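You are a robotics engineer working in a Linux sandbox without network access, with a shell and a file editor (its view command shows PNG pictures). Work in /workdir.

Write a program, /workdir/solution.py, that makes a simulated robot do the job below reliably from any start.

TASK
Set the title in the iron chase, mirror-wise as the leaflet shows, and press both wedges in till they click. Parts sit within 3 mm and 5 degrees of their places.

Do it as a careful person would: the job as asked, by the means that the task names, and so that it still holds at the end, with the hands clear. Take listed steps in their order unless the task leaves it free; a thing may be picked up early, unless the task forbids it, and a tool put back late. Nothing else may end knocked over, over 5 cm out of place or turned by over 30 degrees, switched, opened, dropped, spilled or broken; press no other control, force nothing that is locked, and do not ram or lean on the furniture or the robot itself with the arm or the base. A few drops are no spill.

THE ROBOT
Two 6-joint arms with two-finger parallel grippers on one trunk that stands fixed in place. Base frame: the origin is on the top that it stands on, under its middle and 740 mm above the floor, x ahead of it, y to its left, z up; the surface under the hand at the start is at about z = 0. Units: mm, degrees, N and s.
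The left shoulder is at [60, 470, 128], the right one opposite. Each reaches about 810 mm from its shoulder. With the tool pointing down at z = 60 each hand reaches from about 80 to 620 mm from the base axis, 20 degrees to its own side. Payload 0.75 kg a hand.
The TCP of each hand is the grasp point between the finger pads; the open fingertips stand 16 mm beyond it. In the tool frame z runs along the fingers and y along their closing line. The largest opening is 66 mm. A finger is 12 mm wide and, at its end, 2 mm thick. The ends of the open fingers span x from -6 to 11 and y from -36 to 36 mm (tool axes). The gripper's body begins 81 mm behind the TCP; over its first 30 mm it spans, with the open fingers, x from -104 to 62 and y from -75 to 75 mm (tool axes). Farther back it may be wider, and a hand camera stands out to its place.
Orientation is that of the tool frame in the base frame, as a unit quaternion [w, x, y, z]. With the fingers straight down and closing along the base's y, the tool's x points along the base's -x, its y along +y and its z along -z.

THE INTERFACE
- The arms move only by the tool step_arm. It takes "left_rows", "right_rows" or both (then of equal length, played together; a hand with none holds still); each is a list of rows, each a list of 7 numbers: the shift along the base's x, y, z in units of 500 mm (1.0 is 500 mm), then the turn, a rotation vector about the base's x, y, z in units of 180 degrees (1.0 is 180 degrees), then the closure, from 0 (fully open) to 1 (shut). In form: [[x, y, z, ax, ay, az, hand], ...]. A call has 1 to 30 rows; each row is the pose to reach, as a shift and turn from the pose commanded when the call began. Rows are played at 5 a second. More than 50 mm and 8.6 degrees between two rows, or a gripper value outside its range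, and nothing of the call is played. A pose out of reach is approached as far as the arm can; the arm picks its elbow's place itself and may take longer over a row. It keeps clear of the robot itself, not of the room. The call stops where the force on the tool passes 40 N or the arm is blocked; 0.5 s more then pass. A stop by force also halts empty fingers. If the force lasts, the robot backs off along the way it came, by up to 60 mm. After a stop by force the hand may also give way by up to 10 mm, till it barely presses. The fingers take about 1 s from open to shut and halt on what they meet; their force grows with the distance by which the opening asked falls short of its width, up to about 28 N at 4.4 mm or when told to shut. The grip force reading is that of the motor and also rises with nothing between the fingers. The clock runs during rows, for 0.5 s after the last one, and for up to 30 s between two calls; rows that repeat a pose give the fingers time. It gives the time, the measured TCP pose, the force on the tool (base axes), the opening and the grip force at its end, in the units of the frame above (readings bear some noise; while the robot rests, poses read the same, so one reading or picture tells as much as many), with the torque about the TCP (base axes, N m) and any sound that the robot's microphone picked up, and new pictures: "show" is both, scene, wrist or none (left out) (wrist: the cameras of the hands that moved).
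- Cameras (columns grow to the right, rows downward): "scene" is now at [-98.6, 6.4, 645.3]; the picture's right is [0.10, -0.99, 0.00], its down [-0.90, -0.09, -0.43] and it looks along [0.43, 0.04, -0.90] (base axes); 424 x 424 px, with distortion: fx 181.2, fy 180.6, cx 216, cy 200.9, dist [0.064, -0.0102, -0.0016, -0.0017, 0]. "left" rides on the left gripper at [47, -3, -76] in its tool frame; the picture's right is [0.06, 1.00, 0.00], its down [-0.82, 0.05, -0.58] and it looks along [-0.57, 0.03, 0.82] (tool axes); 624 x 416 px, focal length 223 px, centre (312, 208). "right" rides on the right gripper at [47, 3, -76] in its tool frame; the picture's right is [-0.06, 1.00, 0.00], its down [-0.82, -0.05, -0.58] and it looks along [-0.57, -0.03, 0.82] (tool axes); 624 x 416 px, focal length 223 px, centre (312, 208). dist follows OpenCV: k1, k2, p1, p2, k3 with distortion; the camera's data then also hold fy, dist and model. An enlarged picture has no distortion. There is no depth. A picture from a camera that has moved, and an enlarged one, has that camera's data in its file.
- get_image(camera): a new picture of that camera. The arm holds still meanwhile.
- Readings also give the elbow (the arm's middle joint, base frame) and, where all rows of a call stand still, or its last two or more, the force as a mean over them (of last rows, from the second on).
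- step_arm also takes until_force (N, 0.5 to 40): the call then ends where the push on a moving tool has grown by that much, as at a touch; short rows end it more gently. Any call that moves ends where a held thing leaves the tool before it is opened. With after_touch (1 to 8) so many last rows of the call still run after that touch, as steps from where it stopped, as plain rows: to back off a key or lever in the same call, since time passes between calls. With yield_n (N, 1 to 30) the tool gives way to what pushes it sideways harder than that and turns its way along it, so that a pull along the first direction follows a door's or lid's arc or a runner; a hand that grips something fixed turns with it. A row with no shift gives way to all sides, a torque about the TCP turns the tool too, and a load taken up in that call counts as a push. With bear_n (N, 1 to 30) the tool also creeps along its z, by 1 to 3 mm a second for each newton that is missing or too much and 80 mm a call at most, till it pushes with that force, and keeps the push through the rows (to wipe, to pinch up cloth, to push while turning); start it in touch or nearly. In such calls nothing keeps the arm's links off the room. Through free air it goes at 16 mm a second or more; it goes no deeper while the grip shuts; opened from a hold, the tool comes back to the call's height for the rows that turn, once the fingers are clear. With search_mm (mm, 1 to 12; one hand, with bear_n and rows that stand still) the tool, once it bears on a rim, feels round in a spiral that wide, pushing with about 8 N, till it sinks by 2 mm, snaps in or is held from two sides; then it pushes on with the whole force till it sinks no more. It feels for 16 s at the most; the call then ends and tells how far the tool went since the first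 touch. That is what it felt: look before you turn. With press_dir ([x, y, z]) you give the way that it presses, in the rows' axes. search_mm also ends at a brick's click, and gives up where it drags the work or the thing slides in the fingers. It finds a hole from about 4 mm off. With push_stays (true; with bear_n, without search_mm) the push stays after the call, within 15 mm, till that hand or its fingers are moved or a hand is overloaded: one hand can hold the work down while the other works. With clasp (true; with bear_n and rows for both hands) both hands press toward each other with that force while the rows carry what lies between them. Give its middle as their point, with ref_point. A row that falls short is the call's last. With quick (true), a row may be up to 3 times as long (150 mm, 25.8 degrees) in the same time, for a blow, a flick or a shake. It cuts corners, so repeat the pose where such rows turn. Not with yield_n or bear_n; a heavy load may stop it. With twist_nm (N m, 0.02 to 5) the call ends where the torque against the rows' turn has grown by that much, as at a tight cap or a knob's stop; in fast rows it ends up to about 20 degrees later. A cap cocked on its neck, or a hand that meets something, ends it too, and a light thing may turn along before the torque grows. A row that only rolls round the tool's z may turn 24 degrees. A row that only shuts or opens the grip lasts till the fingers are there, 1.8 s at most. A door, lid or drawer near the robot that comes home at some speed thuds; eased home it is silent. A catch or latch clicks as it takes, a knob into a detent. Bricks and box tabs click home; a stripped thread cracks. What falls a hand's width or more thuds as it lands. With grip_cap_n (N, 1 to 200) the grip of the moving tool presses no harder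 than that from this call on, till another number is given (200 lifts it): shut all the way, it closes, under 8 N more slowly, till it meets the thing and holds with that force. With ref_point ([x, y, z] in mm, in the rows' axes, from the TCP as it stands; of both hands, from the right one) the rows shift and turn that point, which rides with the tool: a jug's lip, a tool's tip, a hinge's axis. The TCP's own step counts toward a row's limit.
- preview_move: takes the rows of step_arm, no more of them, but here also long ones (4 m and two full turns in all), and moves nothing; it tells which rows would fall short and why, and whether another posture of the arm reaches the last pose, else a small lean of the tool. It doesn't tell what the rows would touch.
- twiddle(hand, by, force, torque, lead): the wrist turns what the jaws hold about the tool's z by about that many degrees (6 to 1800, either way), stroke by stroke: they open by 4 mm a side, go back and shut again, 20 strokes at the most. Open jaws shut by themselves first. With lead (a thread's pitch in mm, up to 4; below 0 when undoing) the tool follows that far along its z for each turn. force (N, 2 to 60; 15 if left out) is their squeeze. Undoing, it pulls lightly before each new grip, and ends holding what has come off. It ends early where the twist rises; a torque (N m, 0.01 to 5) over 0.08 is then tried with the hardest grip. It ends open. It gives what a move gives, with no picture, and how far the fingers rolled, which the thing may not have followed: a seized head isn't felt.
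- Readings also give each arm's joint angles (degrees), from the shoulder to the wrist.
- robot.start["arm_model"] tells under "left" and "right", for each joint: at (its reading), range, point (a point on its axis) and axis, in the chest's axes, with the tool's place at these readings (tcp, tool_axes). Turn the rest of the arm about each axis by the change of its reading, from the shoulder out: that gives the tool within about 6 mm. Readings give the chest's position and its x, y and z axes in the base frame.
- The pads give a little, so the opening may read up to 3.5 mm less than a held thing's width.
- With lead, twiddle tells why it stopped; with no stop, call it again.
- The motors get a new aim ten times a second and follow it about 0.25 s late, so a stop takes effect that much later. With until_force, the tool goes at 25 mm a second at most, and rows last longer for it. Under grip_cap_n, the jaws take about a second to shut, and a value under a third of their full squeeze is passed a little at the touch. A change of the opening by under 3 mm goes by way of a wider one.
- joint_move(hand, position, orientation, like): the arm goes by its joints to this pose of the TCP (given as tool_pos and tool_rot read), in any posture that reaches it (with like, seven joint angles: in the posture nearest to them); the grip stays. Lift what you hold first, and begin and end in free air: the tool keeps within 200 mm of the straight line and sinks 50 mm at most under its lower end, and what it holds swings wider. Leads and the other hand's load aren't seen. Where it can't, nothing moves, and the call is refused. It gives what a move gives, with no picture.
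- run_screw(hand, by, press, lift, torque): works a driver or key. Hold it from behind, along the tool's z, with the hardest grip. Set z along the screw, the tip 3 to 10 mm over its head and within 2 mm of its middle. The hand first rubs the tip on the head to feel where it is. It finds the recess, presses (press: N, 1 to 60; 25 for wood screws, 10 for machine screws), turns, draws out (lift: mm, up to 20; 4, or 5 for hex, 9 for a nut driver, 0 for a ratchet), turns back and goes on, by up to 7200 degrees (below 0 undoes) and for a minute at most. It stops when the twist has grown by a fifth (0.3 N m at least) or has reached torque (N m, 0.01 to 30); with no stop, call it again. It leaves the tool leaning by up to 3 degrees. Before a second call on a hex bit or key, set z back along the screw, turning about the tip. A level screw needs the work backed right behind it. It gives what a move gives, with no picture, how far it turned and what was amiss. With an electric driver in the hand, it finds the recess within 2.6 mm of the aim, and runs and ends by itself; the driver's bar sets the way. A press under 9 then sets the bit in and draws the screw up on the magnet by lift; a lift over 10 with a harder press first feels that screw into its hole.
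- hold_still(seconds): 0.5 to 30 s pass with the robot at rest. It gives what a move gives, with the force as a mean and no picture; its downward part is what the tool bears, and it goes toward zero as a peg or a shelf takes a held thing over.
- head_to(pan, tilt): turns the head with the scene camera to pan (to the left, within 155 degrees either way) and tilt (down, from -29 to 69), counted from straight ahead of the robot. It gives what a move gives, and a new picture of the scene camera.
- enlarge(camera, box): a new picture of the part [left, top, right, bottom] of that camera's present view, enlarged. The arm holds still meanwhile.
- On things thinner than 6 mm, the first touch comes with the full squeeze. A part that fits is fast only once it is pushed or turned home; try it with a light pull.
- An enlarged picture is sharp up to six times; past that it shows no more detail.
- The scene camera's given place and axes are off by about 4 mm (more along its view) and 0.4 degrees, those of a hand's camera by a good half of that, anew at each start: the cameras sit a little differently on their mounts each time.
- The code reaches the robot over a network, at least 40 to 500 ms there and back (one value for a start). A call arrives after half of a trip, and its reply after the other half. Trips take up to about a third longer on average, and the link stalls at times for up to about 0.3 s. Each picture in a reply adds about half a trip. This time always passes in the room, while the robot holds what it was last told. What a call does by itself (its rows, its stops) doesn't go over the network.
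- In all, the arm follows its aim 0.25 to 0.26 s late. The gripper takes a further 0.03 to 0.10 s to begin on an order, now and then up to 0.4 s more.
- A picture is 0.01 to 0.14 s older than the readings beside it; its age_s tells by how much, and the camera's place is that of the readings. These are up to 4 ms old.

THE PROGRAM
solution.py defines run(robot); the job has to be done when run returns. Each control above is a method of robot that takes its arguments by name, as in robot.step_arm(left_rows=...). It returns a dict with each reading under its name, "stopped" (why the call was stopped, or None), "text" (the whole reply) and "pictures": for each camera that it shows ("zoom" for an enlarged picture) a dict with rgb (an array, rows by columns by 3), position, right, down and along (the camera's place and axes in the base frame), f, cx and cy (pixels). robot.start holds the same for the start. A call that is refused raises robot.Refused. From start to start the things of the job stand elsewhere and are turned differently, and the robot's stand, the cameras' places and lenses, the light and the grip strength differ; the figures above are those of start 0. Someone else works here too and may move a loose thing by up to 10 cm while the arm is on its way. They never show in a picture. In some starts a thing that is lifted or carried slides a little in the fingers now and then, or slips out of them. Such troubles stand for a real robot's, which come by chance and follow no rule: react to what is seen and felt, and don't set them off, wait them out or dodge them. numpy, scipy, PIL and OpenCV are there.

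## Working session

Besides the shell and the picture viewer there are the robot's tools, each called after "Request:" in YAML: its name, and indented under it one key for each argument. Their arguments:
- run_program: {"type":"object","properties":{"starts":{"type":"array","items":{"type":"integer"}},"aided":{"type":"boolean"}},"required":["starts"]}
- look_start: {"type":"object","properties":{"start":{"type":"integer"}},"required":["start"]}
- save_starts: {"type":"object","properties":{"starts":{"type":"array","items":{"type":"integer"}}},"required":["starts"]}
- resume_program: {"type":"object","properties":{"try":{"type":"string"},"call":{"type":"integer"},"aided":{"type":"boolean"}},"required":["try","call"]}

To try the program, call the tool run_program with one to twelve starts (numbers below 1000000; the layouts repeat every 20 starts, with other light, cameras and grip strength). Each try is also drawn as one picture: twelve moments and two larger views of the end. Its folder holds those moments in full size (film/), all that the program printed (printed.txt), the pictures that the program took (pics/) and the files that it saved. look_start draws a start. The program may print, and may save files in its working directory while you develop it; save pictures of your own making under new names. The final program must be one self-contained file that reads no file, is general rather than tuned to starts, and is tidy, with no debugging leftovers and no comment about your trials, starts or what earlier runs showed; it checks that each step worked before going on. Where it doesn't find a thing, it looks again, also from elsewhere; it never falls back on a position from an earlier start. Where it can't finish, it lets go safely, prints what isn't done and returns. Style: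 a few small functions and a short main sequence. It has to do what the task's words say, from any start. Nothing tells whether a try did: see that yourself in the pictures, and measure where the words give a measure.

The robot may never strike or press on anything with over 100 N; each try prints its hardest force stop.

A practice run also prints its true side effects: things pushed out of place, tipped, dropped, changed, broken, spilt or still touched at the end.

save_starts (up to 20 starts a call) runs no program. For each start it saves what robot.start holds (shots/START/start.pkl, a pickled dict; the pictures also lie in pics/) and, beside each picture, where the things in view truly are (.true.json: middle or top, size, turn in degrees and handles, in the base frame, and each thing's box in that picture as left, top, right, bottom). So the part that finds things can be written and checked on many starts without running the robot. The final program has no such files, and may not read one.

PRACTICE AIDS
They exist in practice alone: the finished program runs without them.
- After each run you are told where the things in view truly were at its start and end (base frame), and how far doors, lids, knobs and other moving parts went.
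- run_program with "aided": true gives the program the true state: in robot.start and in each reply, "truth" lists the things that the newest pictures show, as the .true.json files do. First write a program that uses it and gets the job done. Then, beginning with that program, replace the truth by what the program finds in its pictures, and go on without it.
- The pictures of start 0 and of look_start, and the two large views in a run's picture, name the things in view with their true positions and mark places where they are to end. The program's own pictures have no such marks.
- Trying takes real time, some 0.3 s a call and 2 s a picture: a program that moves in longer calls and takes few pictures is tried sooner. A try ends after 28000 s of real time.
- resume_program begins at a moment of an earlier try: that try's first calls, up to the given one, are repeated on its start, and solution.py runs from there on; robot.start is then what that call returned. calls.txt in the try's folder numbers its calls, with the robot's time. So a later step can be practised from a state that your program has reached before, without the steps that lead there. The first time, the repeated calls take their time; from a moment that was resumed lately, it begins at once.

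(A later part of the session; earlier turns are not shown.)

```bash
cd /workdir; cat src/p4_arm.py; cat dev/hooks.py
```

```text
# ---------------------------------------------------------------------------------------------
# An arm: soft joints with friction, readings that are off, and a camera that tells by how much

JOINTS = [0, 1, 3, 4, 5, 6]
JOINT_DOUBT = np.array([0.7, 1, 1, 2, 2.5, 4])              # how far a joint may be from its reading
SAG = np.array([0, 0.14, 0.11, 0, 0, 0])                    # a command must lead its joint by this times its lever,
FRICTION = np.array([0.17, 0.7, 0.45, 0.15, 0.1, 0.28])     # and this much more the way that it moves
WIDEST, FINGERTIP = 66.0, np.array([2.5, 0, 16])
HAND_VIEW = [84, 0, 540, 304]                               # the fingers and what lies below them
SIDE_ROOM = {"left": 60, "right": 200}                      # for the upper arm: a wall stands at the left


def swing(q):
    """How far the top of the upper arm leans out to the robot's side at these joint angles."""
    return -300 * np.sin(np.radians(q[:2])).prod()


class Ear:
    """Notes in which steps a wedge was heard to snap home, and not to pop out again."""

    def __init__(self):
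        self.step, self.clicked = None, set()

    def listen(self, reply):
        for sound in re.findall("snap|pop", str(reply.get("heard"))):
            (self.clicked.add if sound == "snap" else self.clicked.discard)(self.step)


class Arm:
    def __init__(self, robot, side, ear):
        self.robot, self.side, self.ear = robot, side, ear
        model, chest = robot.start["arm_model"][side], np.array(robot.start["chest position"])
        self.at, self.limits = np.array(model["at"])[JOINTS], np.array(model["range"])[JOINTS]
        self.axes, self.pivots = unit(np.array(model["axis"])[JOINTS]), np.array(model["point"])[JOINTS] + chest
        self.home = pose(model["tcp"] + chest, Rotation.from_matrix(np.transpose(model["tool_axes"])).as_matrix())
        self.trim, self.looked_from = np.zeros(6), np.zeros(3)
        self.error, self.doubt = np.zeros(6), 1.0           # true minus read joints; share of JOINT_DOUBT
        self.closure, self.load = 0.0, None                 # load: the held Part, posed in the tool's frame
        self.read(robot.start)
        self.camera = self.camera_mount(robot.start["pictures"][side])
        self.anchor()

    def camera_mount(self, picture):
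        """The camera's pose in the tool's frame, corrected by where it sees the fingers."""
        view = View(tones(picture["rgb"]), picture, inv(self.tool) @ camera_pose(picture))
        freedom = np.diag([2.5, 2.5, 2.5, 0.2, 0.2, 0.2])
        fit = fit_edges(view, partial(finger_edges, self.opening), np.eye(4), freedom, retries=0)
        return inv(fit.pose) @ view.camera if fit.support > 0.6 else view.camera

    def forward(self, q):
        """The tool's pose at joint angles q, and its twist for a degree of each joint."""
        T, axes, pivots = np.eye(4), [], []
        for rotation, axis, pivot in zip(turn(self.axes * (q - self.at)[:, None]), self.axes, self.pivots):
            axes.append(T[:3, :3] @ axis)
            pivots.append(moved(T, pivot))
            T = T @ pose(pivot - rotation @ pivot, rotation)
        T = T @ self.home
        return T, np.hstack([np.radians(np.cross(axes, T[:3, 3] - pivots)), axes])

    def joints(self, goal, q=None):
        """The joint angles for a tool pose, found from q on; None if it is out of reach."""
        fresh, q = q is None, self.at if q is None else q
        for _ in range(20):
            T, twists = self.forward(q)
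            step = np.linalg.solve(twists.T, gap(T, goal))
            q = q + step / max(1, np.abs(step[:5]).max() / 25)
            if np.abs(step).max() < 0.05:
                return wrap(q) if fresh else q
        return None

    def reaches(self, q):
        """Whether these joint angles keep away from the joints' ends, a straight elbow or wrist, and the wall."""
        return (q is not None and (np.abs(q - self.limits.mean(1)) < np.ptp(self.limits, axis=1) / 2 - 9).all()
                and q[2] > 28 and q[4] > 20 and swing(q) < SIDE_ROOM[self.side] - 15)

    def read(self, reply):
        w, *xyz = reply[self.side + "_tool_rot"]
        reading = pose(reply[self.side + "_tool_pos"], Rotation.from_quat([*xyz, w]).as_matrix())
        q = np.array(reply[self.side + "_joint angles"])[JOINTS]
        finer = self.joints(reading, q)
        self.q, self.opening = q if finer is None else finer, reply[self.side + "_grip_width"]
        self.ear.listen(reply)

    @property
    def tool(self):
        """Where the tool truly is, as far as known."""
        return self.forward(self.q + self.error)[0]

    def lead(self, q, way):
        """The command that brings the joints to rest at q when they come that way."""
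        return q + SAG * self.forward(q)[1][:, 2] + self.trim + way * FRICTION

    def commands(self, path):
        """The commands that lead the tool along a path of poses against sag and friction, and
        the way that each joint moves last."""
        q, way, commands = self.q, np.zeros(6), []
        for T in path:
            goal = self.joints(T, q + self.error)
            if goal is None:
                raise Trouble("a pose is out of reach")
            step = goal - self.error - q
            way, q = np.where(np.abs(step) > 0.04, (np.sign(step), q + step), (way, q))
            commands.append(self.lead(q, way))
        return commands, way

    def rows(self, poses):
        rows, last = [], np.zeros(3)
        for T in poses:
            shift, spin = gap(self.command, T).reshape(2, 3)
            last = min(spin, spin - 360 * unit(spin), key=lambda way: np.linalg.norm(way - last))
            rows.append([*shift / 500, *last / 180, self.closure])
        return {self.side + "_rows": rows}

    def objection(self, path):
        """Why the robot would not play this path, or None."""
        try:
            commands = self.commands(path)[0]
        except Trouble as trouble:
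            return str(trouble)
        if max(map(swing, commands)) > max(SIDE_ROOM[self.side], swing(self.q) + 5):
            return "the upper arm would swing out"
        poses = [self.forward(q)[0] for q in commands[::-(len(commands) // 30 + 1)][::-1]]
        text = self.robot.preview_move(**self.rows(poses))["text"]
        return text if "fall short" in text else None

    def play(self, poses, **options):
        poses = [T for a, b in zip([self.command] + poses, poses) for T in line(a, b, 48, 8.3)]
        for first in range(0, len(poses), 20):
            reply = self.robot.step_arm(**self.rows(poses[first:first + 20]), **options)
            self.command = poses[:first + 20][-1]
            self.read(reply)
            if reply["stopped"]:
                self.anchor()
                raise Trouble(f"the {self.side} arm was stopped")
        return reply

    def follow(self, path, touching=False):
        """Move along a path. In free air, learn the sag from where the joints stop."""
        if self.objection(path):
            raise Trouble(f"the {self.side} arm can't go there")
        (commands, way), before = self.commands(path), self.q
        self.play([self.forward(q)[0] for q in commands + commands[-1:]])
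        if not touching:
            share = min(0.25 + np.abs(self.q - before)[1:3].max() / 50, 0.7)
            self.trim += share * np.abs(way) * (commands[-1] - self.lead(self.q, way)).clip(-0.8, 0.8)

    def go(self, goal, step=10.0, touching=False):
        self.follow(line(self.tool, goal, step, step / 4), touching)

    def is_at(self, goal, slack):
        """Whether the tool is within slack mm of a pose, and about as near in degrees."""
        return (np.abs(gap(self.tool, goal)) < slack * np.array([1, 1, 1.5, 1, 1, 0.8])).all()

    def settle(self, goal, slack):
        for _ in range(4):
            if not self.is_at(goal, slack):
                self.go(goal)

    def grip(self, opening):
        self.closure = float(np.clip(1 - opening / WIDEST, 0, 1))
        self.play([self.command] * 2)

    def anchor(self):
        """Make the command known again, after a stop or at the start, by giving it in full."""
        self.command = self.forward(self.lead(self.q, 0))[0]
        *xyz, w = Rotation.from_matrix(self.command[:3, :3]).as_quat()
        with suppress(self.robot.Refused):
            self.read(self.robot.joint_move(hand=self.side, position=list(self.command[:3, 3]), orientation=[w, *xyz]))

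    def look(self):
        picture = self.robot.enlarge(camera=self.side, box=HAND_VIEW)["pictures"]["zoom"]
        return View(tones(picture["rgb"]), picture, self.tool @ self.camera, self.tool, self.opening)

    def locate(self, view, edges, start, boxes, first):
        """Fit a thing on the bench in the hand's view, which also tells the joints' errors. Gives
        its pose, or None. first: whether the last look was at something else."""
        way = np.linalg.norm(view.tool[:3, 3] - self.looked_from)
        doubt = JOINT_DOUBT * (self.doubt if first else 0.1 + way / 600)
        twists = -self.forward(self.q + self.error)[1] * doubt[:, None]
        twists[:, :3] += np.cross(np.radians(twists[:, 3:]), start[:3, 3] - view.tool[:3, 3])
        own = np.diag([3, 3, 1, 0.2, 0.2, 2.5] if first else [0.6, 0.6, 0.4, 0.1, 0.1, 0.4])
        fit = fit_edges(view, edges, start, np.vstack([twists, own]), boxes)
        if fit.support < (0.55 if first else 0.4) or first and fit.doubt.max() > 2.5:
            return None
        self.error += fit.used[:6] * doubt
        self.looked_from = view.tool[:3, 3]
        if edges is chase_edges:                            # only a thing that large tells all six errors
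            self.doubt = 0.45
        found = self.tool @ inv(view.tool) @ fit.pose
        view.tool, view.camera = self.tool, self.tool @ self.camera
        return found

    def check_load(self, view):
        """Measure how the held part sits in the fingers: as before, slid, or turned square to them.
        False if it is not seen."""
        kind, held = self.load
        skew = (np.degrees(np.arctan2(held[1, 1], held[1, 0])) + 45) % 90 - 45
        narrow, wide, square = [1, 0.6, 1, 0.4, 2, 0.4], [5, 0.5, 5, 0.4, 10, 4], held @ flat(0, 0, 0, skew)
        trials = ((held, narrow, 0.7), (held, wide, 0.85), (square, wide, 0.85), (held, narrow, 0.45))
        for start, doubts, enough in trials:
            fit = fit_edges(view, partial(part_edges, kind), view.tool @ start, freedoms(doubts, view.tool), retries=0)
            if fit.support > enough and np.abs(fit.used).max() < 4:
                self.load = Part(kind, inv(view.tool) @ fit.pose)
                return True
        return False




# ---- development hooks (not part of the final program) ----
import pickle as _pk, time as _tm, traceback as _tb
np.set_printoptions(precision=1, suppress=True, linewidth=220)
_LOG = open("log.txt", "w"); _S = dict(n=0, t=0, pic=None, truth=None, surveys=0)
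def _log(*a): print("%6.1f" % _S["t"], *a, file=_LOG, flush=True)
_print = print
def print(*a, **k):
    if "file" in k: return _print(*a, **k)
    _log("PRINT", *a); _print(*[str(x)[:160] for x in a])
class _Spy:
    def __init__(s, r): s._r = r; s.start = r.start; s.Refused = r.Refused; s.calls = 0; s.tiles = []
    def __getattr__(s, name):
        def call(**k):
            r = getattr(s._r, name)(**k); s.calls += name != "preview_move"
            _S["t"] = r.get("t", _S["t"]); _S["calls"] = s.calls
            if r.get("truth"): _S["truth"] = r["truth"]
            extra = {a: b for a, b in r.items() if not a.startswith(("left_", "right_", "chest", "head")) and "joints allow" not in a and "of its own" not in a and "stops so far" not in a and a not in ("t", "text", "pictures", "truth", "stopped")}
            if name != "preview_move" and (extra or r["stopped"]): _log("REPLY", name, r["stopped"], extra)
            if name == "preview_move" and "short" in r["text"] and _S.get("pv") != _S["t"]: _S["pv"] = _S["t"]; _log("preview", r["text"][:130])
            if name == "head_to": s.tiles = []; s.wide = r["pictures"]["scene"]
            if name == "enlarge":
                if not _S.get("keys"): _S["keys"] = 1; _log("enlarge keys", list(r))
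                _S["pic"] = r["pictures"]["zoom"]
                if k["camera"] == "scene":
                    s.tiles.append(_S["pic"])
                    if len(s.tiles) == 6:
                        _pk.dump(dict(tiles=s.tiles, wide=s.wide), open("survey%d.pkl" % _S["surveys"], "wb")); _S["surveys"] += 1
            return r
        return call
_fit = fit_edges
def fit_edges(view, edges, start, freedom, boxes=(), **k):
    f = _fit(view, edges, start, freedom, boxes, **k)
    if getattr(edges, 'func', None) is finger_edges: _log('fingers', f.support, f.pose[:3, 3])
    if view.tool is not None and not _S.get("quiet"):
        kind = getattr(edges, "args", [None])[0]; _S["n"] += 1
        _log("  fit", _S["n"], kind.name if kind else "chase", "held" if len(freedom) == 6 else "", "sup %.2f" % f.support, "doubt", f.doubt, "chg", gap(start, f.pose))
        _pk.dump(dict(jpg=cv2.imencode(".jpg", _S["pic"]["rgb"], [1, 95])[1], lens={a: _S["pic"][a] for a in ("f", "cx", "cy")}, camera=view.camera, tool=view.tool, opening=view.opening,
                      kind=kind and kind.name, start=start, freedom=freedom, boxes=list(boxes), pose=f.pose, support=f.support), open("fit%03d.pkl" % _S["n"], "wb"))
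    return f
_follow = Arm.follow; _MOVES = []
def _follow2(self, path, touching=False, **k):
    q0 = self.q; cm, way = self.commands(path)
    r = _follow(self, path, touching, **k)
    _MOVES.append(dict(side=self.side, q0=q0, q=self.q, cmd=cm[-1], way=way, touch=touching, n=len(path), lever=self.forward(self.q)[1][:, 2], load=self.load and self.load.kind.name)); _pk.dump(_MOVES, open("moves.pkl", "wb"))
    _log("  move", self.side, "n", len(path), "to", path[-1][:3, 3], "miss", gap(path[-1], self.tool), "touch" if touching else "", "trim", self.trim[1:3].round(2).tolist(), "w", self.opening)
    return r
Arm.follow = _follow2
def _wrap(name, show):
    f = globals()[name]
    def g(*a, **k):
        t = _tm.process_time(); r = f(*a, **k); _log(name.upper(), "call", _S.get("calls"), "cpu %.1f" % (_tm.process_time() - t), show(r, *a)); return r
    globals()[name] = g
_wrap("choose", lambda r, *a: (r[1].kind.name, r[1].arm.side, r[1].yaw, r[1].lean, "margin", a[1].margin, r[0].pose[:2, 3], "direct" if r[3] is None else r[3][:2, 3]))
_wrap("pick", lambda r, b, p, g: ("held", gap(inv(hold_of(g)), g.arm.load.pose), "err", g.arm.error))
_wrap("insert", lambda r, arm, b, step, slot: (_rel(step.kind, b, slot), "err", arm.error))
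_wrap("stands_upright", lambda r, arm, b, part: (r, part.kind.name))
_wrap("press", lambda r, *a: "")
def _rel(kind, b, slot):
    c, p = _true("iron chase"), _true(_NAME[kind], (b.chase @ slot)[:3, 3])
    return "true %s" % ((inv(c) @ p)[:3, 3] + Z * (9 - 1.5 * (kind in GLYPHS)) - slot[:3, 3]) if len(c) and len(p) else ""
def _true(name, near=None):
    c = [t for t in _S["truth"] or [] if t["name"] == name]
    if near is not None: c.sort(key=lambda t: np.linalg.norm(np.array(t["centre"]) - near))
    return c and flat(*c[0]["centre"], c[0].get("yaw", 0))
_NAME = {M: 'letter m type', U: 'letter u type', B: 'letter b type', L: 'letter l type', A: 'letter a type', ROSETTE: 'rosette type', SPACER: 'wooden spacer', RED: 'red wedge', ORANGE: 'orange wedge'}
def _seen(r, arm, bench, *a):
    if not arm.load: return ""
    T = arm.tool @ arm.load.pose; rel = inv(bench.chase) @ T
    c, p = _true("iron chase"), _true(_NAME[arm.load.kind], T[:3, 3]); out = "est %s yaw %.1f" % (rel[:3, 3], yaw_of(rel))
    if len(c) and len(p): t = inv(c) @ p; out += " true %s yaw %.1f" % (t[:3, 3] + Z * (9 - 1.5 * (arm.load.kind in GLYPHS)), yaw_of(t))
    return out
_wrap("see_chase", _seen)
_look = Arm.look
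def _look2(self):
    v = _look(self); v.pic = _S["pic"]; return v
Arm.look = _look2
_ff = fit_fallen
def fit_fallen(views, kind, trials, boxes):
    _S["quiet"] = 1; t = _tm.process_time(); r = _ff(views, kind, trials, boxes); _S["quiet"] = 0; _S["fallen"] = _S.get("fallen", 0) + 1
    c = sorted((t for t in _S["truth"] or [] if t["name"] == _NAME[kind]), key=lambda t: np.linalg.norm(t["centre"] - r.pose[:3, 3]))[:1]
    _log("FALLEN", _S["fallen"], kind.name, "views", len(views), "score %.2f" % r.score, r.pose[:3, 3], "top", r.pose[:3, 2], "true", [(t["centre"], t.get("tilt")) for t in c], "cpu %.0f" % (_tm.process_time() - t))
    _pk.dump(dict(views=[dict(jpg=cv2.imencode(".jpg", v.pic["rgb"], [1, 97])[1], lens={a: v.pic[a] for a in ("f", "cx", "cy")}, camera=v.camera, tool=v.tool, opening=v.opening) for v in views],
                  kind=kind.name, spot=trials[0][1][:3, 3], on_chase=len(trials) > 40, boxes=boxes, pose=r.pose, score=r.score, true=c and c[0]), open("fallen%d.pkl" % _S["fallen"], "wb"))
    return r
_wrap("plan_rescue", lambda r, *a: (r[0].arm.side, r[0].yaw, r[0].lean, r[0].back, "world lean %.0f" % lean_of(a[2].pose @ hold_of(r[0])), "margin", a[1].margin, r[1][:2, 3], "tilt %.0f" % tilt_of(r[1])))
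_run = run
def run(robot):
    spy = _Spy(robot)
    if robot.start.get("t", 1) > 0 or "arm_model" not in robot.start:
        _log("resumed", list(robot.start))
        spy.start = {**_pk.load(open("/workdir/shots/0/start.pkl", "rb")), **robot.start, **robot.hold_still(seconds=0.5)}
        spy.start["pictures"] = {c: robot.get_image(camera=c)["pictures"][c] for c in ("left", "right")}
    try: _run(spy)
    except Exception: _log(_tb.format_exc()); _print(_tb.format_exc()[-500:])
    if _S["truth"]:
        spy.head_to(pan=0, tilt=60); c = _true("iron chase"); bad = []; worst = 0
        for step, x in zip(STEPS, (-57.5, -29.9, -5.3, 17.3, 41.6, 64, -45.6, -8.1, 29.4, 64)):
            p = _true(_NAME[step.kind], moved(c, np.array([x, step.y, 10.]))) if len(c) else []
            if not len(p): bad.append(step.kind.name + " unseen"); continue
            t = inv(c) @ p; d = t[:3, 3] - (x, step.y, 10.5 if step.kind in GLYPHS else 9 if step.kind is SPACER else 10)
            a = min(abs(wrap(yaw_of(t) - k)) for k in step.kind.turns); worst = max(worst, np.linalg.norm(d))
            if np.linalg.norm(d) > 3 or a > 5: bad.append(step.kind.name)
        print("VERDICT", bad or "ok, worst %.1f mm" % worst)
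```

```bash
cd /workdir; cat src/p6_job.py
```

```text
# ---------------------------------------------------------------------------------------------
# The steps

def park_pose(arm):
    return pose((270, np.sign(arm.pivots[0, 1]) * 440, 240), DOWN)


def park(arm, bench):
    if bench is None:
        arm.follow(line(arm.tool, park_pose(arm)))
    elif not arm.is_at(park_pose(arm), 20):
        travel(arm, bench, park_pose(arm))


def see_part(arm, bench, view, part, first):
    """Where a loose part is, by the hand's camera."""
    found = arm.locate(view, partial(part_edges, part.kind), part.pose, bench.boxes(), first)
    if found is None:
        raise Trouble(f"the {part.kind.name} is not where it was")
    return Part(part.kind, nudged(part.pose, gap(part.pose, found) * (1, 1, 1, 0, 0, 1)))


def see_load(arm, view):
    if arm.opening < 5 or not arm.check_load(view):
        raise Trouble(f"the {arm.load.kind.name} is not seen in the fingers")


def see_chase(arm, bench, first):
    """Measure the chase by the hand's camera; at the first look, the part in the fingers too."""
    view, boxes = arm.look(), bench.set_boxes()
    if arm.load:
        if first:
            see_load(arm, view)
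        boxes.append((view.tool @ arm.load.pose, arm.load.kind.size))
    start = flat(*bench.chase[:2, 3], 0, yaw_of(bench.chase)) if first else bench.chase
    found = arm.locate(view, chase_edges, start, boxes, first)
    if found is None:
        raise Trouble("the chase is not where it was")
    bench.chase = found
    return view


def pick(bench, part, grip):
    arm, hold = grip.arm, hold_of(grip)
    arm.grip(opening_for(grip))
    travel(arm, bench, shifted(part.pose @ hold, Z * HOVER))
    bench.loose = [other for other in bench.loose if other is not part]
    view = arm.look()
    part = see_part(arm, bench, view, part, first=True)
    if grip.back is None and not shows_glyph(view, *part):
        raise Trouble(f"the {part.kind.name} is not where it was")
    arm.settle(shifted(part.pose @ hold, Z * 22), slack=2)
    arm.go(part.pose @ hold)
    part = see_part(arm, bench, arm.look(), part, first=False)
    arm.settle(part.pose @ hold, slack=1.3)
    arm.grip(0)
    if not width_of(grip) - 4 < arm.opening < opening_for(grip) - 8:
        raise Trouble(f"the fingers missed the {part.kind.name}")
    held = inv(arm.tool) @ part.pose
    arm.load = Part(part.kind, nudged(held, gap(held, inv(hold)) * (0, 1, 0, 1, 0, 1)))
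    arm.go(shifted(part.pose @ hold, Z * HOVER))
    see_load(arm, arm.look())


def let_go(arm):
    """Open the fingers a little and rise; gives the part that was held, where it now stands."""
    part = Part(arm.load.kind, arm.tool @ arm.load.pose)
    arm.grip(arm.opening + 9)
    arm.load = None
    arm.go(shifted(arm.tool, Z * 35))
    return part


def lookout(arm, bench, tool, aside):
    """A pose over a tool pose, and as far toward aside as there is room."""
    heights = bench.heights()
    for share in (1, 0.7, 0.4, 0):
        over = shifted(tool, Z * HOVER + share * aside)
        if arm.reaches(arm.joints(over)) and clearance(heights, moved(over, hand_points(arm.opening))) > 15:
            break
    return over


def chase_lookout(arm, bench, slot, hold):
    """A tool pose on the way to a slot from which the camera sees much of the chase."""
    facing = np.sign((slot @ hold)[0, 0])
    aside = bench.chase[:3, 0] * facing * max(40 - facing * slot[0, 3], 0)
    return lookout(arm, bench, bench.chase @ slot @ hold, aside)


def put_down(arm, bench, spot):
    """Lay the held part on the bench, if the mat is seen to be bare there."""
    tool = spot @ inv(arm.load.pose)
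    travel(arm, bench, lookout(arm, bench, tool, -40 * tool[:3, 0] * (1, 1, 0)))
    view = arm.look()
    arm.check_load(view)
    if not is_bare(view, spot[:3, 3] * (1, 1, 0), (view.tool @ arm.load.pose, np.add(arm.load.kind.size, 2))):
        bench.standing[disc(spot[:2, 3], 50)] += 30
        raise Trouble("something has come to lie in the way")
    arm.go(shifted(spot, Z * 30) @ inv(arm.load.pose))
    arm.go(shifted(spot, -Z * 5) @ inv(arm.load.pose), touching=True)
    kind, T = let_go(arm)
    bench.loose.append(Part(kind, nudged(spot, gap(spot, T) * (1, 1, 0, 0, 0, 1))))


def stands_upright(arm, bench, part):
    """Whether a part that was just let go in the chase stands there, and has no end perched on a rim."""
    view = see_chase(arm, bench, first=False)
    freedom = freedoms([2, 0.7, 1.5, 4, 5, 2], bench.chase)
    fit = fit_edges(view, partial(part_edges, part.kind), part.pose, freedom, bench.boxes(), retries=0)
    if fit.support < 0.4:
        raise Trouble(f"the {part.kind.name} is not seen in its channel")
    return np.abs((inv(bench.chase) @ fit.pose)[2, :2] * part.kind.size[:2]).max() < 6.5


def insert(arm, bench, step, slot):
    """Lower the held part past its neighbour, close up the row just over the channel, and set it in."""
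    def aim(aside, up):
        return bench.chase @ shifted(slot, (aside, 0, up)) @ inv(arm.load.pose)

    for attempt in range(4):
        travel(arm, bench, chase_lookout(arm, bench, slot, inv(arm.load.pose)))
        see_chase(arm, bench, first=True)
        arm.settle(aim(8 + 3 * attempt, 33), slack=2)
        arm.go(aim(8 + 3 * attempt, 15), step=6)
        see_chase(arm, bench, first=False)
        arm.go(aim(0.7 * attempt, 15), step=4, touching=True)
        arm.settle(aim(0.7 * attempt, 15), slack=1)
        arm.go(aim(0.7 * attempt, -3 - attempt), step=4, touching=True)
        see_chase(arm, bench, first=False)
        if gap(aim(0, 0), arm.tool)[2] < (8 if step.kind in WEDGES else 6.5):
            load, gripped = arm.load, arm.tool
            part = let_go(arm)
            if step.kind in WEDGES or stands_upright(arm, bench, part):
                bench.set[step] = Part(step.kind, slot)
                return
            arm.go(gripped, touching=True)
            arm.grip(0)
            arm.load = load
        arm.go(shifted(arm.tool, Z * HOVER), step=6)
    raise Trouble(f"the {step.kind.name} does not go into its channel")


def make_way(arms, bench, arm):
    for other in arms:
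        if other is not arm:
            park(other, bench)


def set_part(arms, bench, step, failed):
    """Bring a step's part into its slot, by way of a spot on the bench if need be."""
    for _ in range(3):
        part, grip, slot, spot = choose(arms, bench, step, failed)
        make_way(arms, bench, grip.arm)
        failed[grip] += 1
        pick(bench, part, grip)
        if spot is None:
            insert(grip.arm, bench, step, slot)
        else:
            put_down(grip.arm, bench, spot)
        failed[grip] -= 1
        if step in bench.set:
            return
    raise Trouble(f"the {step.kind.name} can't be turned the right way")


def examine(arms, bench, kind, spot):
    """How a part near a spot lies, from slanting views all round; None if there is no such part."""
    heights = bench.heights()
    tools = [flat(*spot, yaw) @ pose((-65, 0, 50), DOWN) for yaw in range(0, 360, 72)]
    takes = {arm: [T for T in tools if has_room(arm, heights, T, WIDEST) and may_go(arm, T, 15)] for arm in arms}
    arm, views = max(arms, key=lambda arm: len(takes[arm])), []
    if len(takes[arm]) < 2:
        return None
    make_way(arms, bench, arm)
    arm.grip(WIDEST)
    for tool in sorted(takes[arm], key=lambda T: arm.joints(T)[5]):
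        travel(arm, bench, tool)
        views.append(arm.look())
    on_chase = (np.abs(moved(inv(bench.chase), spot)) < CHASE / 2 + 15)[:2].all()
    boxes = [(shifted(bench.chase, Z * 4), CHASE)] + bench.set_boxes()
    found = fit_fallen(views, kind, list(guesses(kind, spot, on_chase)), boxes)
    return Part(kind, found.pose) if found.score > 0.4 else None


def rescue(arms, bench, kind, failed, doubted):
    """Search for a missing part, and look closely at doubted ones whose top can't be told from afar.
    One that has fallen is laid on the open bench, nearer to upright. Gives whether that was done."""
    seen = [part for part in bench.loose if part.kind == kind]
    missing = len(seen) < sum(step.kind == kind and step not in bench.set for step in STEPS)
    places = [(None, spot) for spot in bench.strays[:5] if missing]
    places += [(known, known.pose[:3, 3]) for known in seen if doubted and kind not in GLYPHS]
    for known, spot in places:
        part = examine(arms, bench, kind, spot)
        if part and (known is None or tilt_of(part.pose) > 20):
            bench.loose = [other for other in bench.loose if other is not known] + [part]
            bench.standing[disc(spot, max(kind.size) / 2 + 16)] = 0
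            grip, place = plan_rescue(arms, bench, part, failed)
            make_way(arms, bench, grip.arm)
            failed[grip] += 1
            pick(bench, part, grip)
            put_down(grip.arm, bench, place)
            failed[grip] -= 1
            return True
    return False


def press(arms, bench, step, failed):
    """Press a wedge that stands in its slot down with the shut fingertips, harder and harder, till it clicks."""
    for _, grip, slot in setting_grips(arms, bench, step, failed):
        if may_hold(grip, bench.chase @ slot):
            break
    else:
        raise Trouble(f"no way to press the {step.kind.name}")
    arm, touch = grip.arm, shifted(hold_of(grip), Z * GRIP_DEPTH)
    make_way(arms, bench, arm)
    failed[grip] += 1
    arm.grip(opening_for(grip))
    travel(arm, bench, chase_lookout(arm, bench, slot, hold_of(grip)))
    see_chase(arm, bench, first=True)
    arm.go(bench.chase @ shifted(slot, Z * 10) @ touch)
    see_chase(arm, bench, first=False)
    arm.grip(0)
    for depth in (8, 14, 20, 26, 32):
        if step not in arm.ear.clicked:
            arm.settle(bench.chase @ shifted(slot, Z * 8) @ touch, slack=1.3)
            arm.go(bench.chase @ shifted(slot, -Z * depth) @ touch, step=4, touching=True)
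    arm.go(bench.chase @ shifted(slot, Z * 30) @ touch)
    if step not in arm.ear.clicked:
        raise Trouble(f"the {step.kind.name} does not click")


def holds(arm):
    """Whether a part is still between the fingers."""
    if arm.load:
        arm.read(arm.robot.hold_still(seconds=1))
    if arm.opening < 5:
        arm.load = None
    return arm.load is not None


def unload(arm, bench):
    """Lay the held part on the open bench or, failing that, on what lies right under it."""
    for _ in range(3):
        spot = resting_place(arm, bench.heights(), arm.load.kind, inv(arm.load.pose), arm.opening + 9)
        if spot is not None:
            with suppress(Trouble):
                put_down(arm, bench, spot)
        if not holds(arm):
            return
    depth = clearance(bench.heights(), moved(arm.tool, carried_points(arm)))
    arm.go(shifted(arm.tool, -Z * (max(depth, 0) + 3)), touching=True)
    let_go(arm)


def clear_hand(arm, bench):
    """Rise, put down what is still held, and go to the side."""
    if not holds(arm) and arm.tool[2, 3] < 60:
        arm.grip(arm.opening + 9)
    if arm.tool[2, 3] < 60:
        arm.go(shifted(arm.tool, Z * (75 - arm.tool[2, 3])))
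    if arm.load:
        unload(arm, bench)
    park(arm, bench)


def undone(bench, ear):
    return [step for step in STEPS
            if not bench or step not in bench.set or step.kind in WEDGES and step not in ear.clicked]


def work(arms, bench, ear, failed, setbacks):
    """Do the steps that are left, in their order, until a fresh look at the bench is due."""
    for step in undone(bench, ear):
        ear.step = step
        if any(wedge.y == step.y for wedge in ear.clicked):
            continue                                        # that row is locked
        if step not in bench.set:
            if rescue(arms, bench, step.kind, failed, doubted=step in setbacks):
                return
            set_part(arms, bench, step, failed)
        if step in undone(bench, ear):
            press(arms, bench, step, failed)


def run(robot):
    ear, bench, failed, setbacks = Ear(), None, Counter(), Counter()
    arms = [Arm(robot, side, ear) for side in ("left", "right")]
    troubles = (Trouble, robot.Refused, np.linalg.LinAlgError)
    while max(setbacks.values(), default=0) < 12:
        try:
            for arm in arms:
                clear_hand(arm, bench)
            bench = Bench(bench_view(robot, PANS[setbacks[ear.step] % len(PANS)]))
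            if not undone(bench, ear):
                print("The title is set, and both wedges have clicked.")
                return
            work(arms, bench, ear, failed, setbacks)
        except troubles as trouble:
            print("Looking again:", trouble)
        setbacks[ear.step] += 1
    for arm in arms:
        with suppress(*troubles):
            clear_hand(arm, bench)
    print("Not done:", ", ".join(step.kind.name for step in undone(bench, ear)))
```

```bash
cd /workdir; cat src/p1_base.py src/p5_plan.py
```

```text
"""Set the title in the iron chase, mirror-wise, and press both wedges home.

The scene camera finds the parts, the chase and what stands in the way. Every grasp and every
insertion is then steered by the hand camera, which measures part and chase against the hand.
Poses are 4 x 4 matrices; units are mm, degrees, N.
"""
import re
from collections import Counter, namedtuple
from contextlib import suppress
from functools import cache, partial
from itertools import islice, product

import cv2
import numpy as np
from numpy.lib.stride_tricks import sliding_window_view
from scipy.ndimage import center_of_mass, gaussian_filter1d, grey_opening, label, maximum_filter, minimum_filter
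from scipy.spatial import ConvexHull
from scipy.spatial.transform import Rotation

# ---------------------------------------------------------------------------------------------
# The job. The chase's frame lies under its middle: x toward the red marks, y toward the wide
# channel. A part's frame is the middle of its body, with the chase's axes once it is set.

CHASE = np.array([176.0, 110.0, 18.0])
FLOOR, CHAMFER_FOOT, CHANNEL_END = 8.0, 16.2, 72.4
TITLE_ROW, ORNAMENT_ROW = 24.0, -28.25
CHANNELS = {TITLE_ROW: 15.7, ORNAMENT_ROW: 11.65}           # middle: half width
MARK_X = (76.2, 84.2)

Kind = namedtuple("Kind", "name size bevel colour turns")   # bevel: round its foot; turns: yaws that look alike
M = Kind("letter M", (29, 30, 20), 0.5, "yellow", (0,))
U = Kind("letter U", (25, 30, 20), 0.5, "yellow", (0,))
B = Kind("letter B", (23, 30, 20), 0.5, "yellow", (0,))
L = Kind("letter L", (21, 30, 20), 0.5, "yellow", (0,))
A = Kind("letter A", (27, 30, 20), 0.5, "yellow", (0,))
ROSETTE = Kind("rosette", (22, 22, 20), 0.5, "yellow", (0, 90, 180, 270))
SPACER = Kind("spacer", (52, 22, 20), 2, "wood", (0, 180))
RED = Kind("red wedge", (16, 30, 22), 3.3, "red", (0, 180))
ORANGE = Kind("orange wedge", (16, 22, 22), 3.3, "orange", (0, 180))
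WEDGES = (RED, ORANGE)

Part = namedtuple("Part", "kind pose")
Step = namedtuple("Step", "kind x y")
# In the leaflet's order. A row's first part keeps off the end wall; the next one pushes it there.
STEPS = (Step(M, -54.2, TITLE_ROW), Step(U, -30.2, TITLE_ROW), Step(B, -5.9, TITLE_ROW),
         Step(L, 16.4, TITLE_ROW), Step(A, 40.7, TITLE_ROW), Step(RED, 63.8, TITLE_ROW),
         Step(SPACER, -42.6, ORNAMENT_ROW), Step(ROSETTE, -8.7, ORNAMENT_ROW),
         Step(SPACER, 28.4, ORNAMENT_ROW), Step(ORANGE, 63.8, ORNAMENT_ROW))


def arc(x, y, rx, ry, first, last):
    return [(x + rx * np.cos(a), y + ry * np.sin(a)) for a in np.radians(np.linspace(first, last, 12))]


STROKE, RELIEF = 3.7, 3.0                                   # a glyph's width and height
GLYPHS = {                                                  # strokes on a type's face, mirrored
    M: [[(-9.5, -10), (-9.5, 10), (0, -4), (9.5, 10), (9.5, -10)]],
    U: [[(-7.1, 10.3)] + arc(0, -3.5, 7.1, 7, 180, 360) + [(7.1, 10.3)]],
    B: [[(6, 0.7), (6, 10.3)] + arc(0, 5.5, 4.8, 4.8, 90, 270) + [(6, 0.7), (6, -10.3)]
        + arc(-0.5, -4.8, 5.6, 5.5, 270, 90)],
    L: [[(5, 10.3), (5, -10.4), (-5.5, -10.4)]],
    A: [[(-8.2, -10.3), (0, 10), (8.2, -10.3)], [(-5, -3.7), (5, -3.7)]],
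    ROSETTE: [arc(0, 0, 4.5, 4.5, 0, 360)]
    + [[(5 * np.cos(a), 5 * np.sin(a)), (7.3 * np.cos(a), 7.3 * np.sin(a))] for a in np.arange(8) * np.pi / 4],
}


class Trouble(Exception):
    """A step did not work out; the job goes on from a fresh look."""


# ---------------------------------------------------------------------------------------------
# Poses

X, Y, Z = np.eye(3)
DOWN = np.diag([-1.0, 1, -1])                               # the fingers point down, closing along y
inv = np.linalg.inv


def unit(v):
    return v / np.maximum(np.linalg.norm(v, axis=-1, keepdims=True), 1e-9)


def pose(position=(0, 0, 0), rotation=np.eye(3)):
    T = np.eye(4)
    T[:3, :3], T[:3, 3] = rotation, position
    return T


def turn(rotvec):
    return Rotation.from_rotvec(rotvec, degrees=True).as_matrix()


def rotvec_of(rotation):
    return Rotation.from_matrix(rotation[:3, :3]).as_rotvec(degrees=True)


def flat(x, y, z=0.0, yaw=0.0):
    return pose((x, y, z), turn(Z * yaw))


def yaw_of(T):
    return np.degrees(np.arctan2(T[1, 0] - T[0, 1], T[0, 0] + T[1, 1]))


def tilt_of(T):
    return np.degrees(np.arccos(np.clip(T[2, 2], -1, 1)))


def wrap(angle):
    return (angle + 180) % 360 - 180


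def moved(T, points):
    return points @ T[:3, :3].T + T[:3, 3]


def shifted(T, shift):
    return pose(shift) @ T


def nudged(T, twist):
    """T, turned about its own origin by twist[3:] and shifted by twist[:3], in the outer axes."""
    return pose(T[:3, 3] + twist[:3], turn(twist[3:]) @ T[:3, :3])


def gap(T, goal):
    """The twist that takes T to goal."""
    return np.r_[goal[:3, 3] - T[:3, 3], rotvec_of(goal[:3, :3] @ T[:3, :3].T)]


def line(start, goal, shift=25.0, angle=5.5, spin=0.0):
    """Poses in even steps from start to goal, which spin by that much about z on the way."""
    twist = gap(nudged(start, np.r_[0, 0, 0, 0, 0, spin]), goal)
    count = int(max(np.linalg.norm(twist[:3]) / shift, np.linalg.norm(twist[3:] + Z * spin) / angle)) + 1
    return [nudged(nudged(start, np.r_[0, 0, 0, 0, 0, share * spin]), share * twist)
            for share in np.arange(1, count + 1) / count]


def lying(kind, x, y, yaw, tip):
    """The pose of a part that lies on the bench, tipped from upright by a rotation vector."""
    return pose((x, y, np.abs(turn(tip)[2]) @ kind.size / 2), turn(Z * yaw) @ turn(tip))


def corners(size):
    return np.array([(x, y, z) for x in (-1, 1) for y in (-1, 1) for z in (-1, 1)]) * np.array(size) / 2


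# ---------------------------------------------------------------------------------------------
# The bench, and ways across it

HOVER = 45.0                                                # over a part, to look and to carry
HEADROOM = 12.0                                             # over things that the hand passes
MAST, MAST_RADIUS = (-15, 0), 28
MARGINS = (8, 5, 2, -3)                                     # round standing things, whose map errs on the wide side


def hand_points(opening):
    """Points on the outside of the fingers, the gripper's body and the wrist, in the tool's frame."""
    sections = ((16, 7, 2), (10, 8, 4), (3, 9, 7), (-10, 12, 12), (-24, 17, 17), (-42, 24, 24), (-54, 27, 26))
    fingers = [(2.5 + x * wide, side * (opening / 2 + thick * out), z)
               for x, side, out, (z, wide, thick) in product((-1, 1), (-1, 1), (0, 1), sections)]
    rail = product((-24, 0, 24), np.linspace(-75, 75, 13), (-72, -100))
    camera = product((38, 52, 66), (-15, 0, 15), (-73, -95))
    housing = product(np.linspace(-104, -30, 6), (-24, 0, 24), (-98, -140))
    wrist = product((-33, 33), (-33, 33), (-140, -180, -230))
    return np.array([*fingers, *rail, *camera, *housing, *wrist])


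def carried_points(arm):
    """Points on a hand and its load, in the tool's frame."""
    load = [moved(arm.load.pose, corners(arm.load.kind.size))] if arm.load else []
    return np.vstack([hand_points(arm.opening), *load])


def disc(middle, radius):
    return np.hypot(*np.meshgrid(BENCH_Y - middle[1], BENCH_X - middle[0])) < radius


def grown(heights, margin):
    brush = cv2.getStructuringElement(cv2.MORPH_ELLIPSE, (2 * abs(margin) + 1,) * 2)
    return (cv2.dilate if margin > 0 else cv2.erode)(np.float32(heights), brush)


class Bench:
    """Where the chase and the parts are, and what stands around them."""

    def __init__(self, view):
        self.chase = find_chase(view)
        self.set = {step: part for step in STEPS if (part := find_set(view, self.chase, step))}
        self.loose = find_parts(view, self.chase, Counter(step.kind for step in STEPS if step not in self.set))
        self.strays = find_strays(view, self.chase, self.boxes())
        self.standing, self.margin = standing_heights(view, self.boxes()), MARGINS[0]
        self.standing[disc(MAST, MAST_RADIUS)] = 400

    def set_boxes(self):
        return [(self.chase @ part.pose, part.kind.size) for part in self.set.values()]

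    def boxes(self, without=None):
        loose = [(part.pose, part.kind.size) for part in self.loose if part is not without]
        return [(self.chase @ pose(Z * CHASE[2] / 2), CHASE)] + self.set_boxes() + loose

    def heights(self, without=None):
        """How high things stand on each mm of the bench."""
        heights = grown(self.standing, self.margin)
        for T, size in self.boxes(without):
            points = moved(T, corners(np.add(size, (5, 5, 0 if size is CHASE else 2 * RELIEF))))
            inside = cv2.fillConvexPoly(np.zeros(heights.shape, np.uint8), outline_on_bench(points), 1) > 0
            heights[inside] = heights[inside].clip(min=points[:, 2].max())
        return heights


def clearance(heights, points):
    """How far the lowest of the points lies above what stands under it."""
    i, j = np.rint(points[:, :2] - (BENCH_X[0], BENCH_Y[0])).astype(int).clip(0, np.array(heights.shape) - 1).T
    return (points[:, 2] - heights[i, j]).min()


def lean_of(tool):
    return 180 - tilt_of(tool)


def straightened(tool):
    """A tool pose with the fingers turned straight down, if they lean far."""
    return tool if lean_of(tool) < 38 else nudged(tool, np.r_[0, 0, 0, unit(np.cross(Z, tool[:3, 2])) * lean_of(tool)])


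def ways(arm, start, goal, levels=(0, 25, 50, 80, 120), middles=(None, 230, 290, 170, 340)):
    """Paths between two tool poses: low before high, straight before round by the bench's middle."""
    begin, end = arm.joints(straightened(start), arm.q), arm.joints(straightened(goal))
    if begin is None or end is None:
        return
    spin = (end - begin)[[0, 5]] @ arm.axes[[0, 5], 2]
    for level, *xs in sorted(product(levels, middles, middles), key=lambda way: way[0] + 60 * (way[1] != way[2])):
        z = min(start[2, 3], goal[2, 3]) + level
        first, last = (shifted(T, Z * max(z - T[2, 3], 0)) for T in (start, goal))
        out, back = (straightened(T if x is None else shifted(T, X * (x - T[0, 3]))) for T, x in zip((first, last), xs))
        legs = ((start, first, 0), (first, out, 0), (out, back, spin), (back, last, 0), (last, goal, 0))
        yield [T for a, b, turning in legs if turning or not np.allclose(a, b) for T in line(a, b, spin=turning) + [b]]


def way_out(arm, room, T):
    """Poses from T on that rise and edge away from what stands near, till the hand has room."""
    path = [T]
    while min(room(T)) < HEADROOM and len(path) < 15:
        T = max((shifted(T, (x, y, 8)) for x, y in product((0, -4, 4), repeat=2)), key=room)
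        if not arm.reaches(arm.joints(T)):
            break
        path.append(T)
    return path


def travel(arm, bench, goal):
    """Take the hand and its load to a pose by a clear way, which keeps wide of things wherever it can."""
    points, near = carried_points(arm), bench.heights()
    maps = [grown(near, margin) for margin in (0, 4, 8, 11, 14)]

    def room(T):
        return [min(clearance(heights, moved(T, points)), HEADROOM) for heights in maps]

    def clear(T):
        between = all(np.linalg.norm((T - end)[:2, 3]) > 30 for end in tight)
        return clearance(maps[-1 if between else 0], moved(T, points)) >= needed

    (*out, start), (*back, end) = way_out(arm, room, arm.tool), way_out(arm, room, goal)
    needed = min(room(start)[0], room(end)[0]) - 1
    tight = [T for T in (start, end) if room(T)[-1] < needed]
    for way in ways(arm, start, end):
        path = (out + [start])[1:] + way + back[::-1]
        if all(clear(T) for a, b in zip([start] + way, way) for T in line(a, b, 10, 3)) and not arm.objection(path):
            return arm.follow(path)
    raise Trouble(f"no clear way for the {arm.side} arm")


# ---------------------------------------------------------------------------------------------
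# Choosing a grip

GRIP_DEPTH = 8.5                                            # fingertips under a part's top
# The hand's yaw and lean in the part's frame; for a fallen part, how far the fingertips stay back from its middle.
Grip = namedtuple("Grip", "arm kind yaw lean back", defaults=[None])


def hold_of(grip):
    """The tool's pose in the part's frame."""
    rotation = turn(Z * grip.yaw) @ turn(Y * grip.lean) @ DOWN
    if grip.back is not None:
        return pose(rotation=rotation) @ pose(-FINGERTIP - Z * grip.back)
    height = grip.kind.size[2] / 2 - GRIP_DEPTH + 0.1 * abs(grip.lean)
    return pose(Z * height, rotation) @ pose(-FINGERTIP - X * 0.1 * grip.lean)


def skew_of(grip):
    return abs((grip.yaw + 45) % 90 - 45)


def width_of(grip):
    return grip.kind.size[1 - round(grip.yaw / 90) % 2]


def opening_for(grip):
    return width_of(grip) + 13 + 0.4 * skew_of(grip)


def oddness(grip):
    return abs(grip.lean) + skew_of(grip)


def strain(grip, at):
    """A cost for holding a part there: an odd grip, a long reach, a wrist far round."""
    q = grip.arm.joints(at @ hold_of(grip))
    return oddness(grip) + max(55 - q[2], 0) / 3 + max(abs(q[5]) - 120, 0) / 10


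def has_room(arm, heights, tool, opening):
    """Whether the arm reaches a pose from above, and the things around leave the hand room."""
    return (opening <= WIDEST and clearance(heights, moved(tool, hand_points(opening))) > 2
            and all(arm.reaches(arm.joints(shifted(tool, Z * lift))) for lift in (0, HOVER + 10)))


def can_hold(grip, heights, at):
    return has_room(grip.arm, heights, at @ hold_of(grip), opening_for(grip))


def may_go(arm, tool, margin):
    """Whether the robot's own body leaves the hand room at a pose; the other arm will make way."""
    tool = shifted(tool, -margin * unit(tool[:3, 3]))
    paths = ways(arm, arm.tool, shifted(tool, Z * HOVER), [0], [230, 320])
    return any(not why or "other arm" in why for why in (arm.objection(path + [tool]) for path in paths))


def may_hold(grip, at, margin=5):
    return may_go(grip.arm, at @ hold_of(grip), margin)


def free_spots(heights, kind, tip=0 * X):
    """Poses on the open bench, roomy ones near its middle first."""
    room = cv2.distanceTransform(np.uint8(heights == 0), cv2.DIST_L2, 5)
    spots = {(x, y): room[int(x - BENCH_X[0]), int(y - BENCH_Y[0])]
             for x, y in product(range(120, 380, 20), range(-200, 201, 20))}
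    for x, y in sorted(spots, key=lambda spot: np.hypot(spot[0] - 200, spot[1]) / 8 - min(spots[spot], 50)):
        if spots[x, y] > max(kind.size) / 2 + 14:
            yield from (lying(kind, x, y, yaw, tip) for yaw in range(0, 360, 45))


def tip_for(hold):
    """The way nearest to upright that a part held like this can be laid on the bench."""
    tips = (0 * X, 90 * X, -90 * X, 90 * Y, -90 * Y, 180 * X)
    return next(tip for tip in tips if lean_of(turn(tip) @ hold[:3, :3]) < 56)


def resting_place(arm, heights, kind, hold, opening):
    """A pose on the open bench where an arm can lay down a part that it holds like this, or None."""
    spots = (spot for spot in free_spots(heights, kind, tip_for(hold)) if has_room(arm, heights, spot @ hold, opening))
    return next((spot for spot in islice(spots, 60) if may_go(arm, spot @ hold, 20)), None)


def square_grips(arms, kind):
    return [Grip(*way) for way in product(arms, [kind], (0, 90, 180, 270), (0, 12, -12, 24, -24))]


def setting_grips(arms, bench, step, failed):
    """(cost, grip, slot) for the grips across the channel that have room at a step's slot, best first."""
    standing = grown(bench.standing, bench.margin)
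    return sorted(((strain(grip, bench.chase @ slot) + 10 * failed[grip], grip, slot)
                   for grip, slot in product(square_grips(arms, step.kind), slots(step))
                   if abs((slot @ hold_of(grip))[1, 1]) > 0.9 and can_hold(grip, standing, bench.chase @ slot)),
                  key=lambda way: way[0])


def relay_spot(heights, first, second):
    """A pose on the open bench where one grip can leave a part and another take it, or None."""
    for spot in free_spots(heights, first.kind):
        if all(can_hold(grip, heights, spot) and strain(grip, spot) < oddness(grip) + 5 for grip in (first, second)):
            if may_hold(first, spot, 20) and may_hold(second, spot, 20):
                return spot
    return None


def plan(arms, bench, part, step, failed):
    """How to move a part: (grip, slot, None), or (grip, None, spot) where it has to be put down
    on a spot from which another grip takes it to its slot. failed counts grips that went wrong."""
    heights, sets = bench.heights(without=part), setting_grips(arms, bench, step, failed)
    takes = {grip: strain(grip, part.pose) for grip in square_grips(arms, part.kind)
             if can_hold(grip, heights, part.pose)}
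    for cost, grip, slot in sorted(sets, key=lambda way: way[0] + takes.get(way[1], 0)):
        if cost + takes.get(grip, 99) < 55 and may_hold(grip, part.pose) and may_hold(grip, bench.chase @ slot):
            return grip, slot, None
    second = next((grip for _, grip, slot in sets if may_hold(grip, bench.chase @ slot)), None)
    every = [Grip(*way) for way in product(arms, [part.kind], range(0, 360, 6), range(-36, 37, 6))]
    for first in sorted(every, key=lambda grip: takes.get(grip, 10 + oddness(grip)) + 10 * failed[grip]):
        if second and can_hold(first, heights, part.pose) and may_hold(first, part.pose):
            if (spot := relay_spot(heights, first, second)) is not None:
                return first, None, spot
    return None


def choose(arms, bench, step, failed):
    """A part for a step and the plan for it, with the widest margin that allows one."""
    parts = [part for part in reversed(bench.loose) if part.kind == step.kind]
    if not parts:
        raise Trouble(f"the {step.kind.name} is not seen")
    for bench.margin, part in product(MARGINS, parts):
        if way := plan(arms, bench, part, step, failed):
            return part, *way
    raise Trouble(f"no way to bring the {step.kind.name} to its place")


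def plan_rescue(arms, bench, part, failed):
    """A grip on a fallen part, and a spot where that grip lays it down as nearly upright as can be."""
    def cost(grip):
        hold, tip = hold_of(grip), tip_for(hold_of(grip))
        leans = lean_of(part.pose @ hold) + lean_of(turn(tip) @ hold[:3, :3])
        return np.linalg.norm(tip) + 0.3 * leans + 3 * grip.back + 30 * failed[grip]

    grips = [Grip(*way) for way in product(arms, [part.kind], (0, 90, 180, 270), range(-180, 180, 15), (-4, 0, 3, 6))]
    grips = sorted((grip for grip in grips if lean_of(part.pose @ hold_of(grip)) < 50), key=cost)
    for bench.margin in MARGINS:
        heights = bench.heights(without=part)
        for grip in grips:
            if can_hold(grip, heights, part.pose) and may_hold(grip, part.pose):
                spot = resting_place(grip.arm, heights, part.kind, hold_of(grip), opening_for(grip))
                if spot is not None:
                    return grip, spot
    raise Trouble(f"no way to take up the fallen {part.kind.name}")
```

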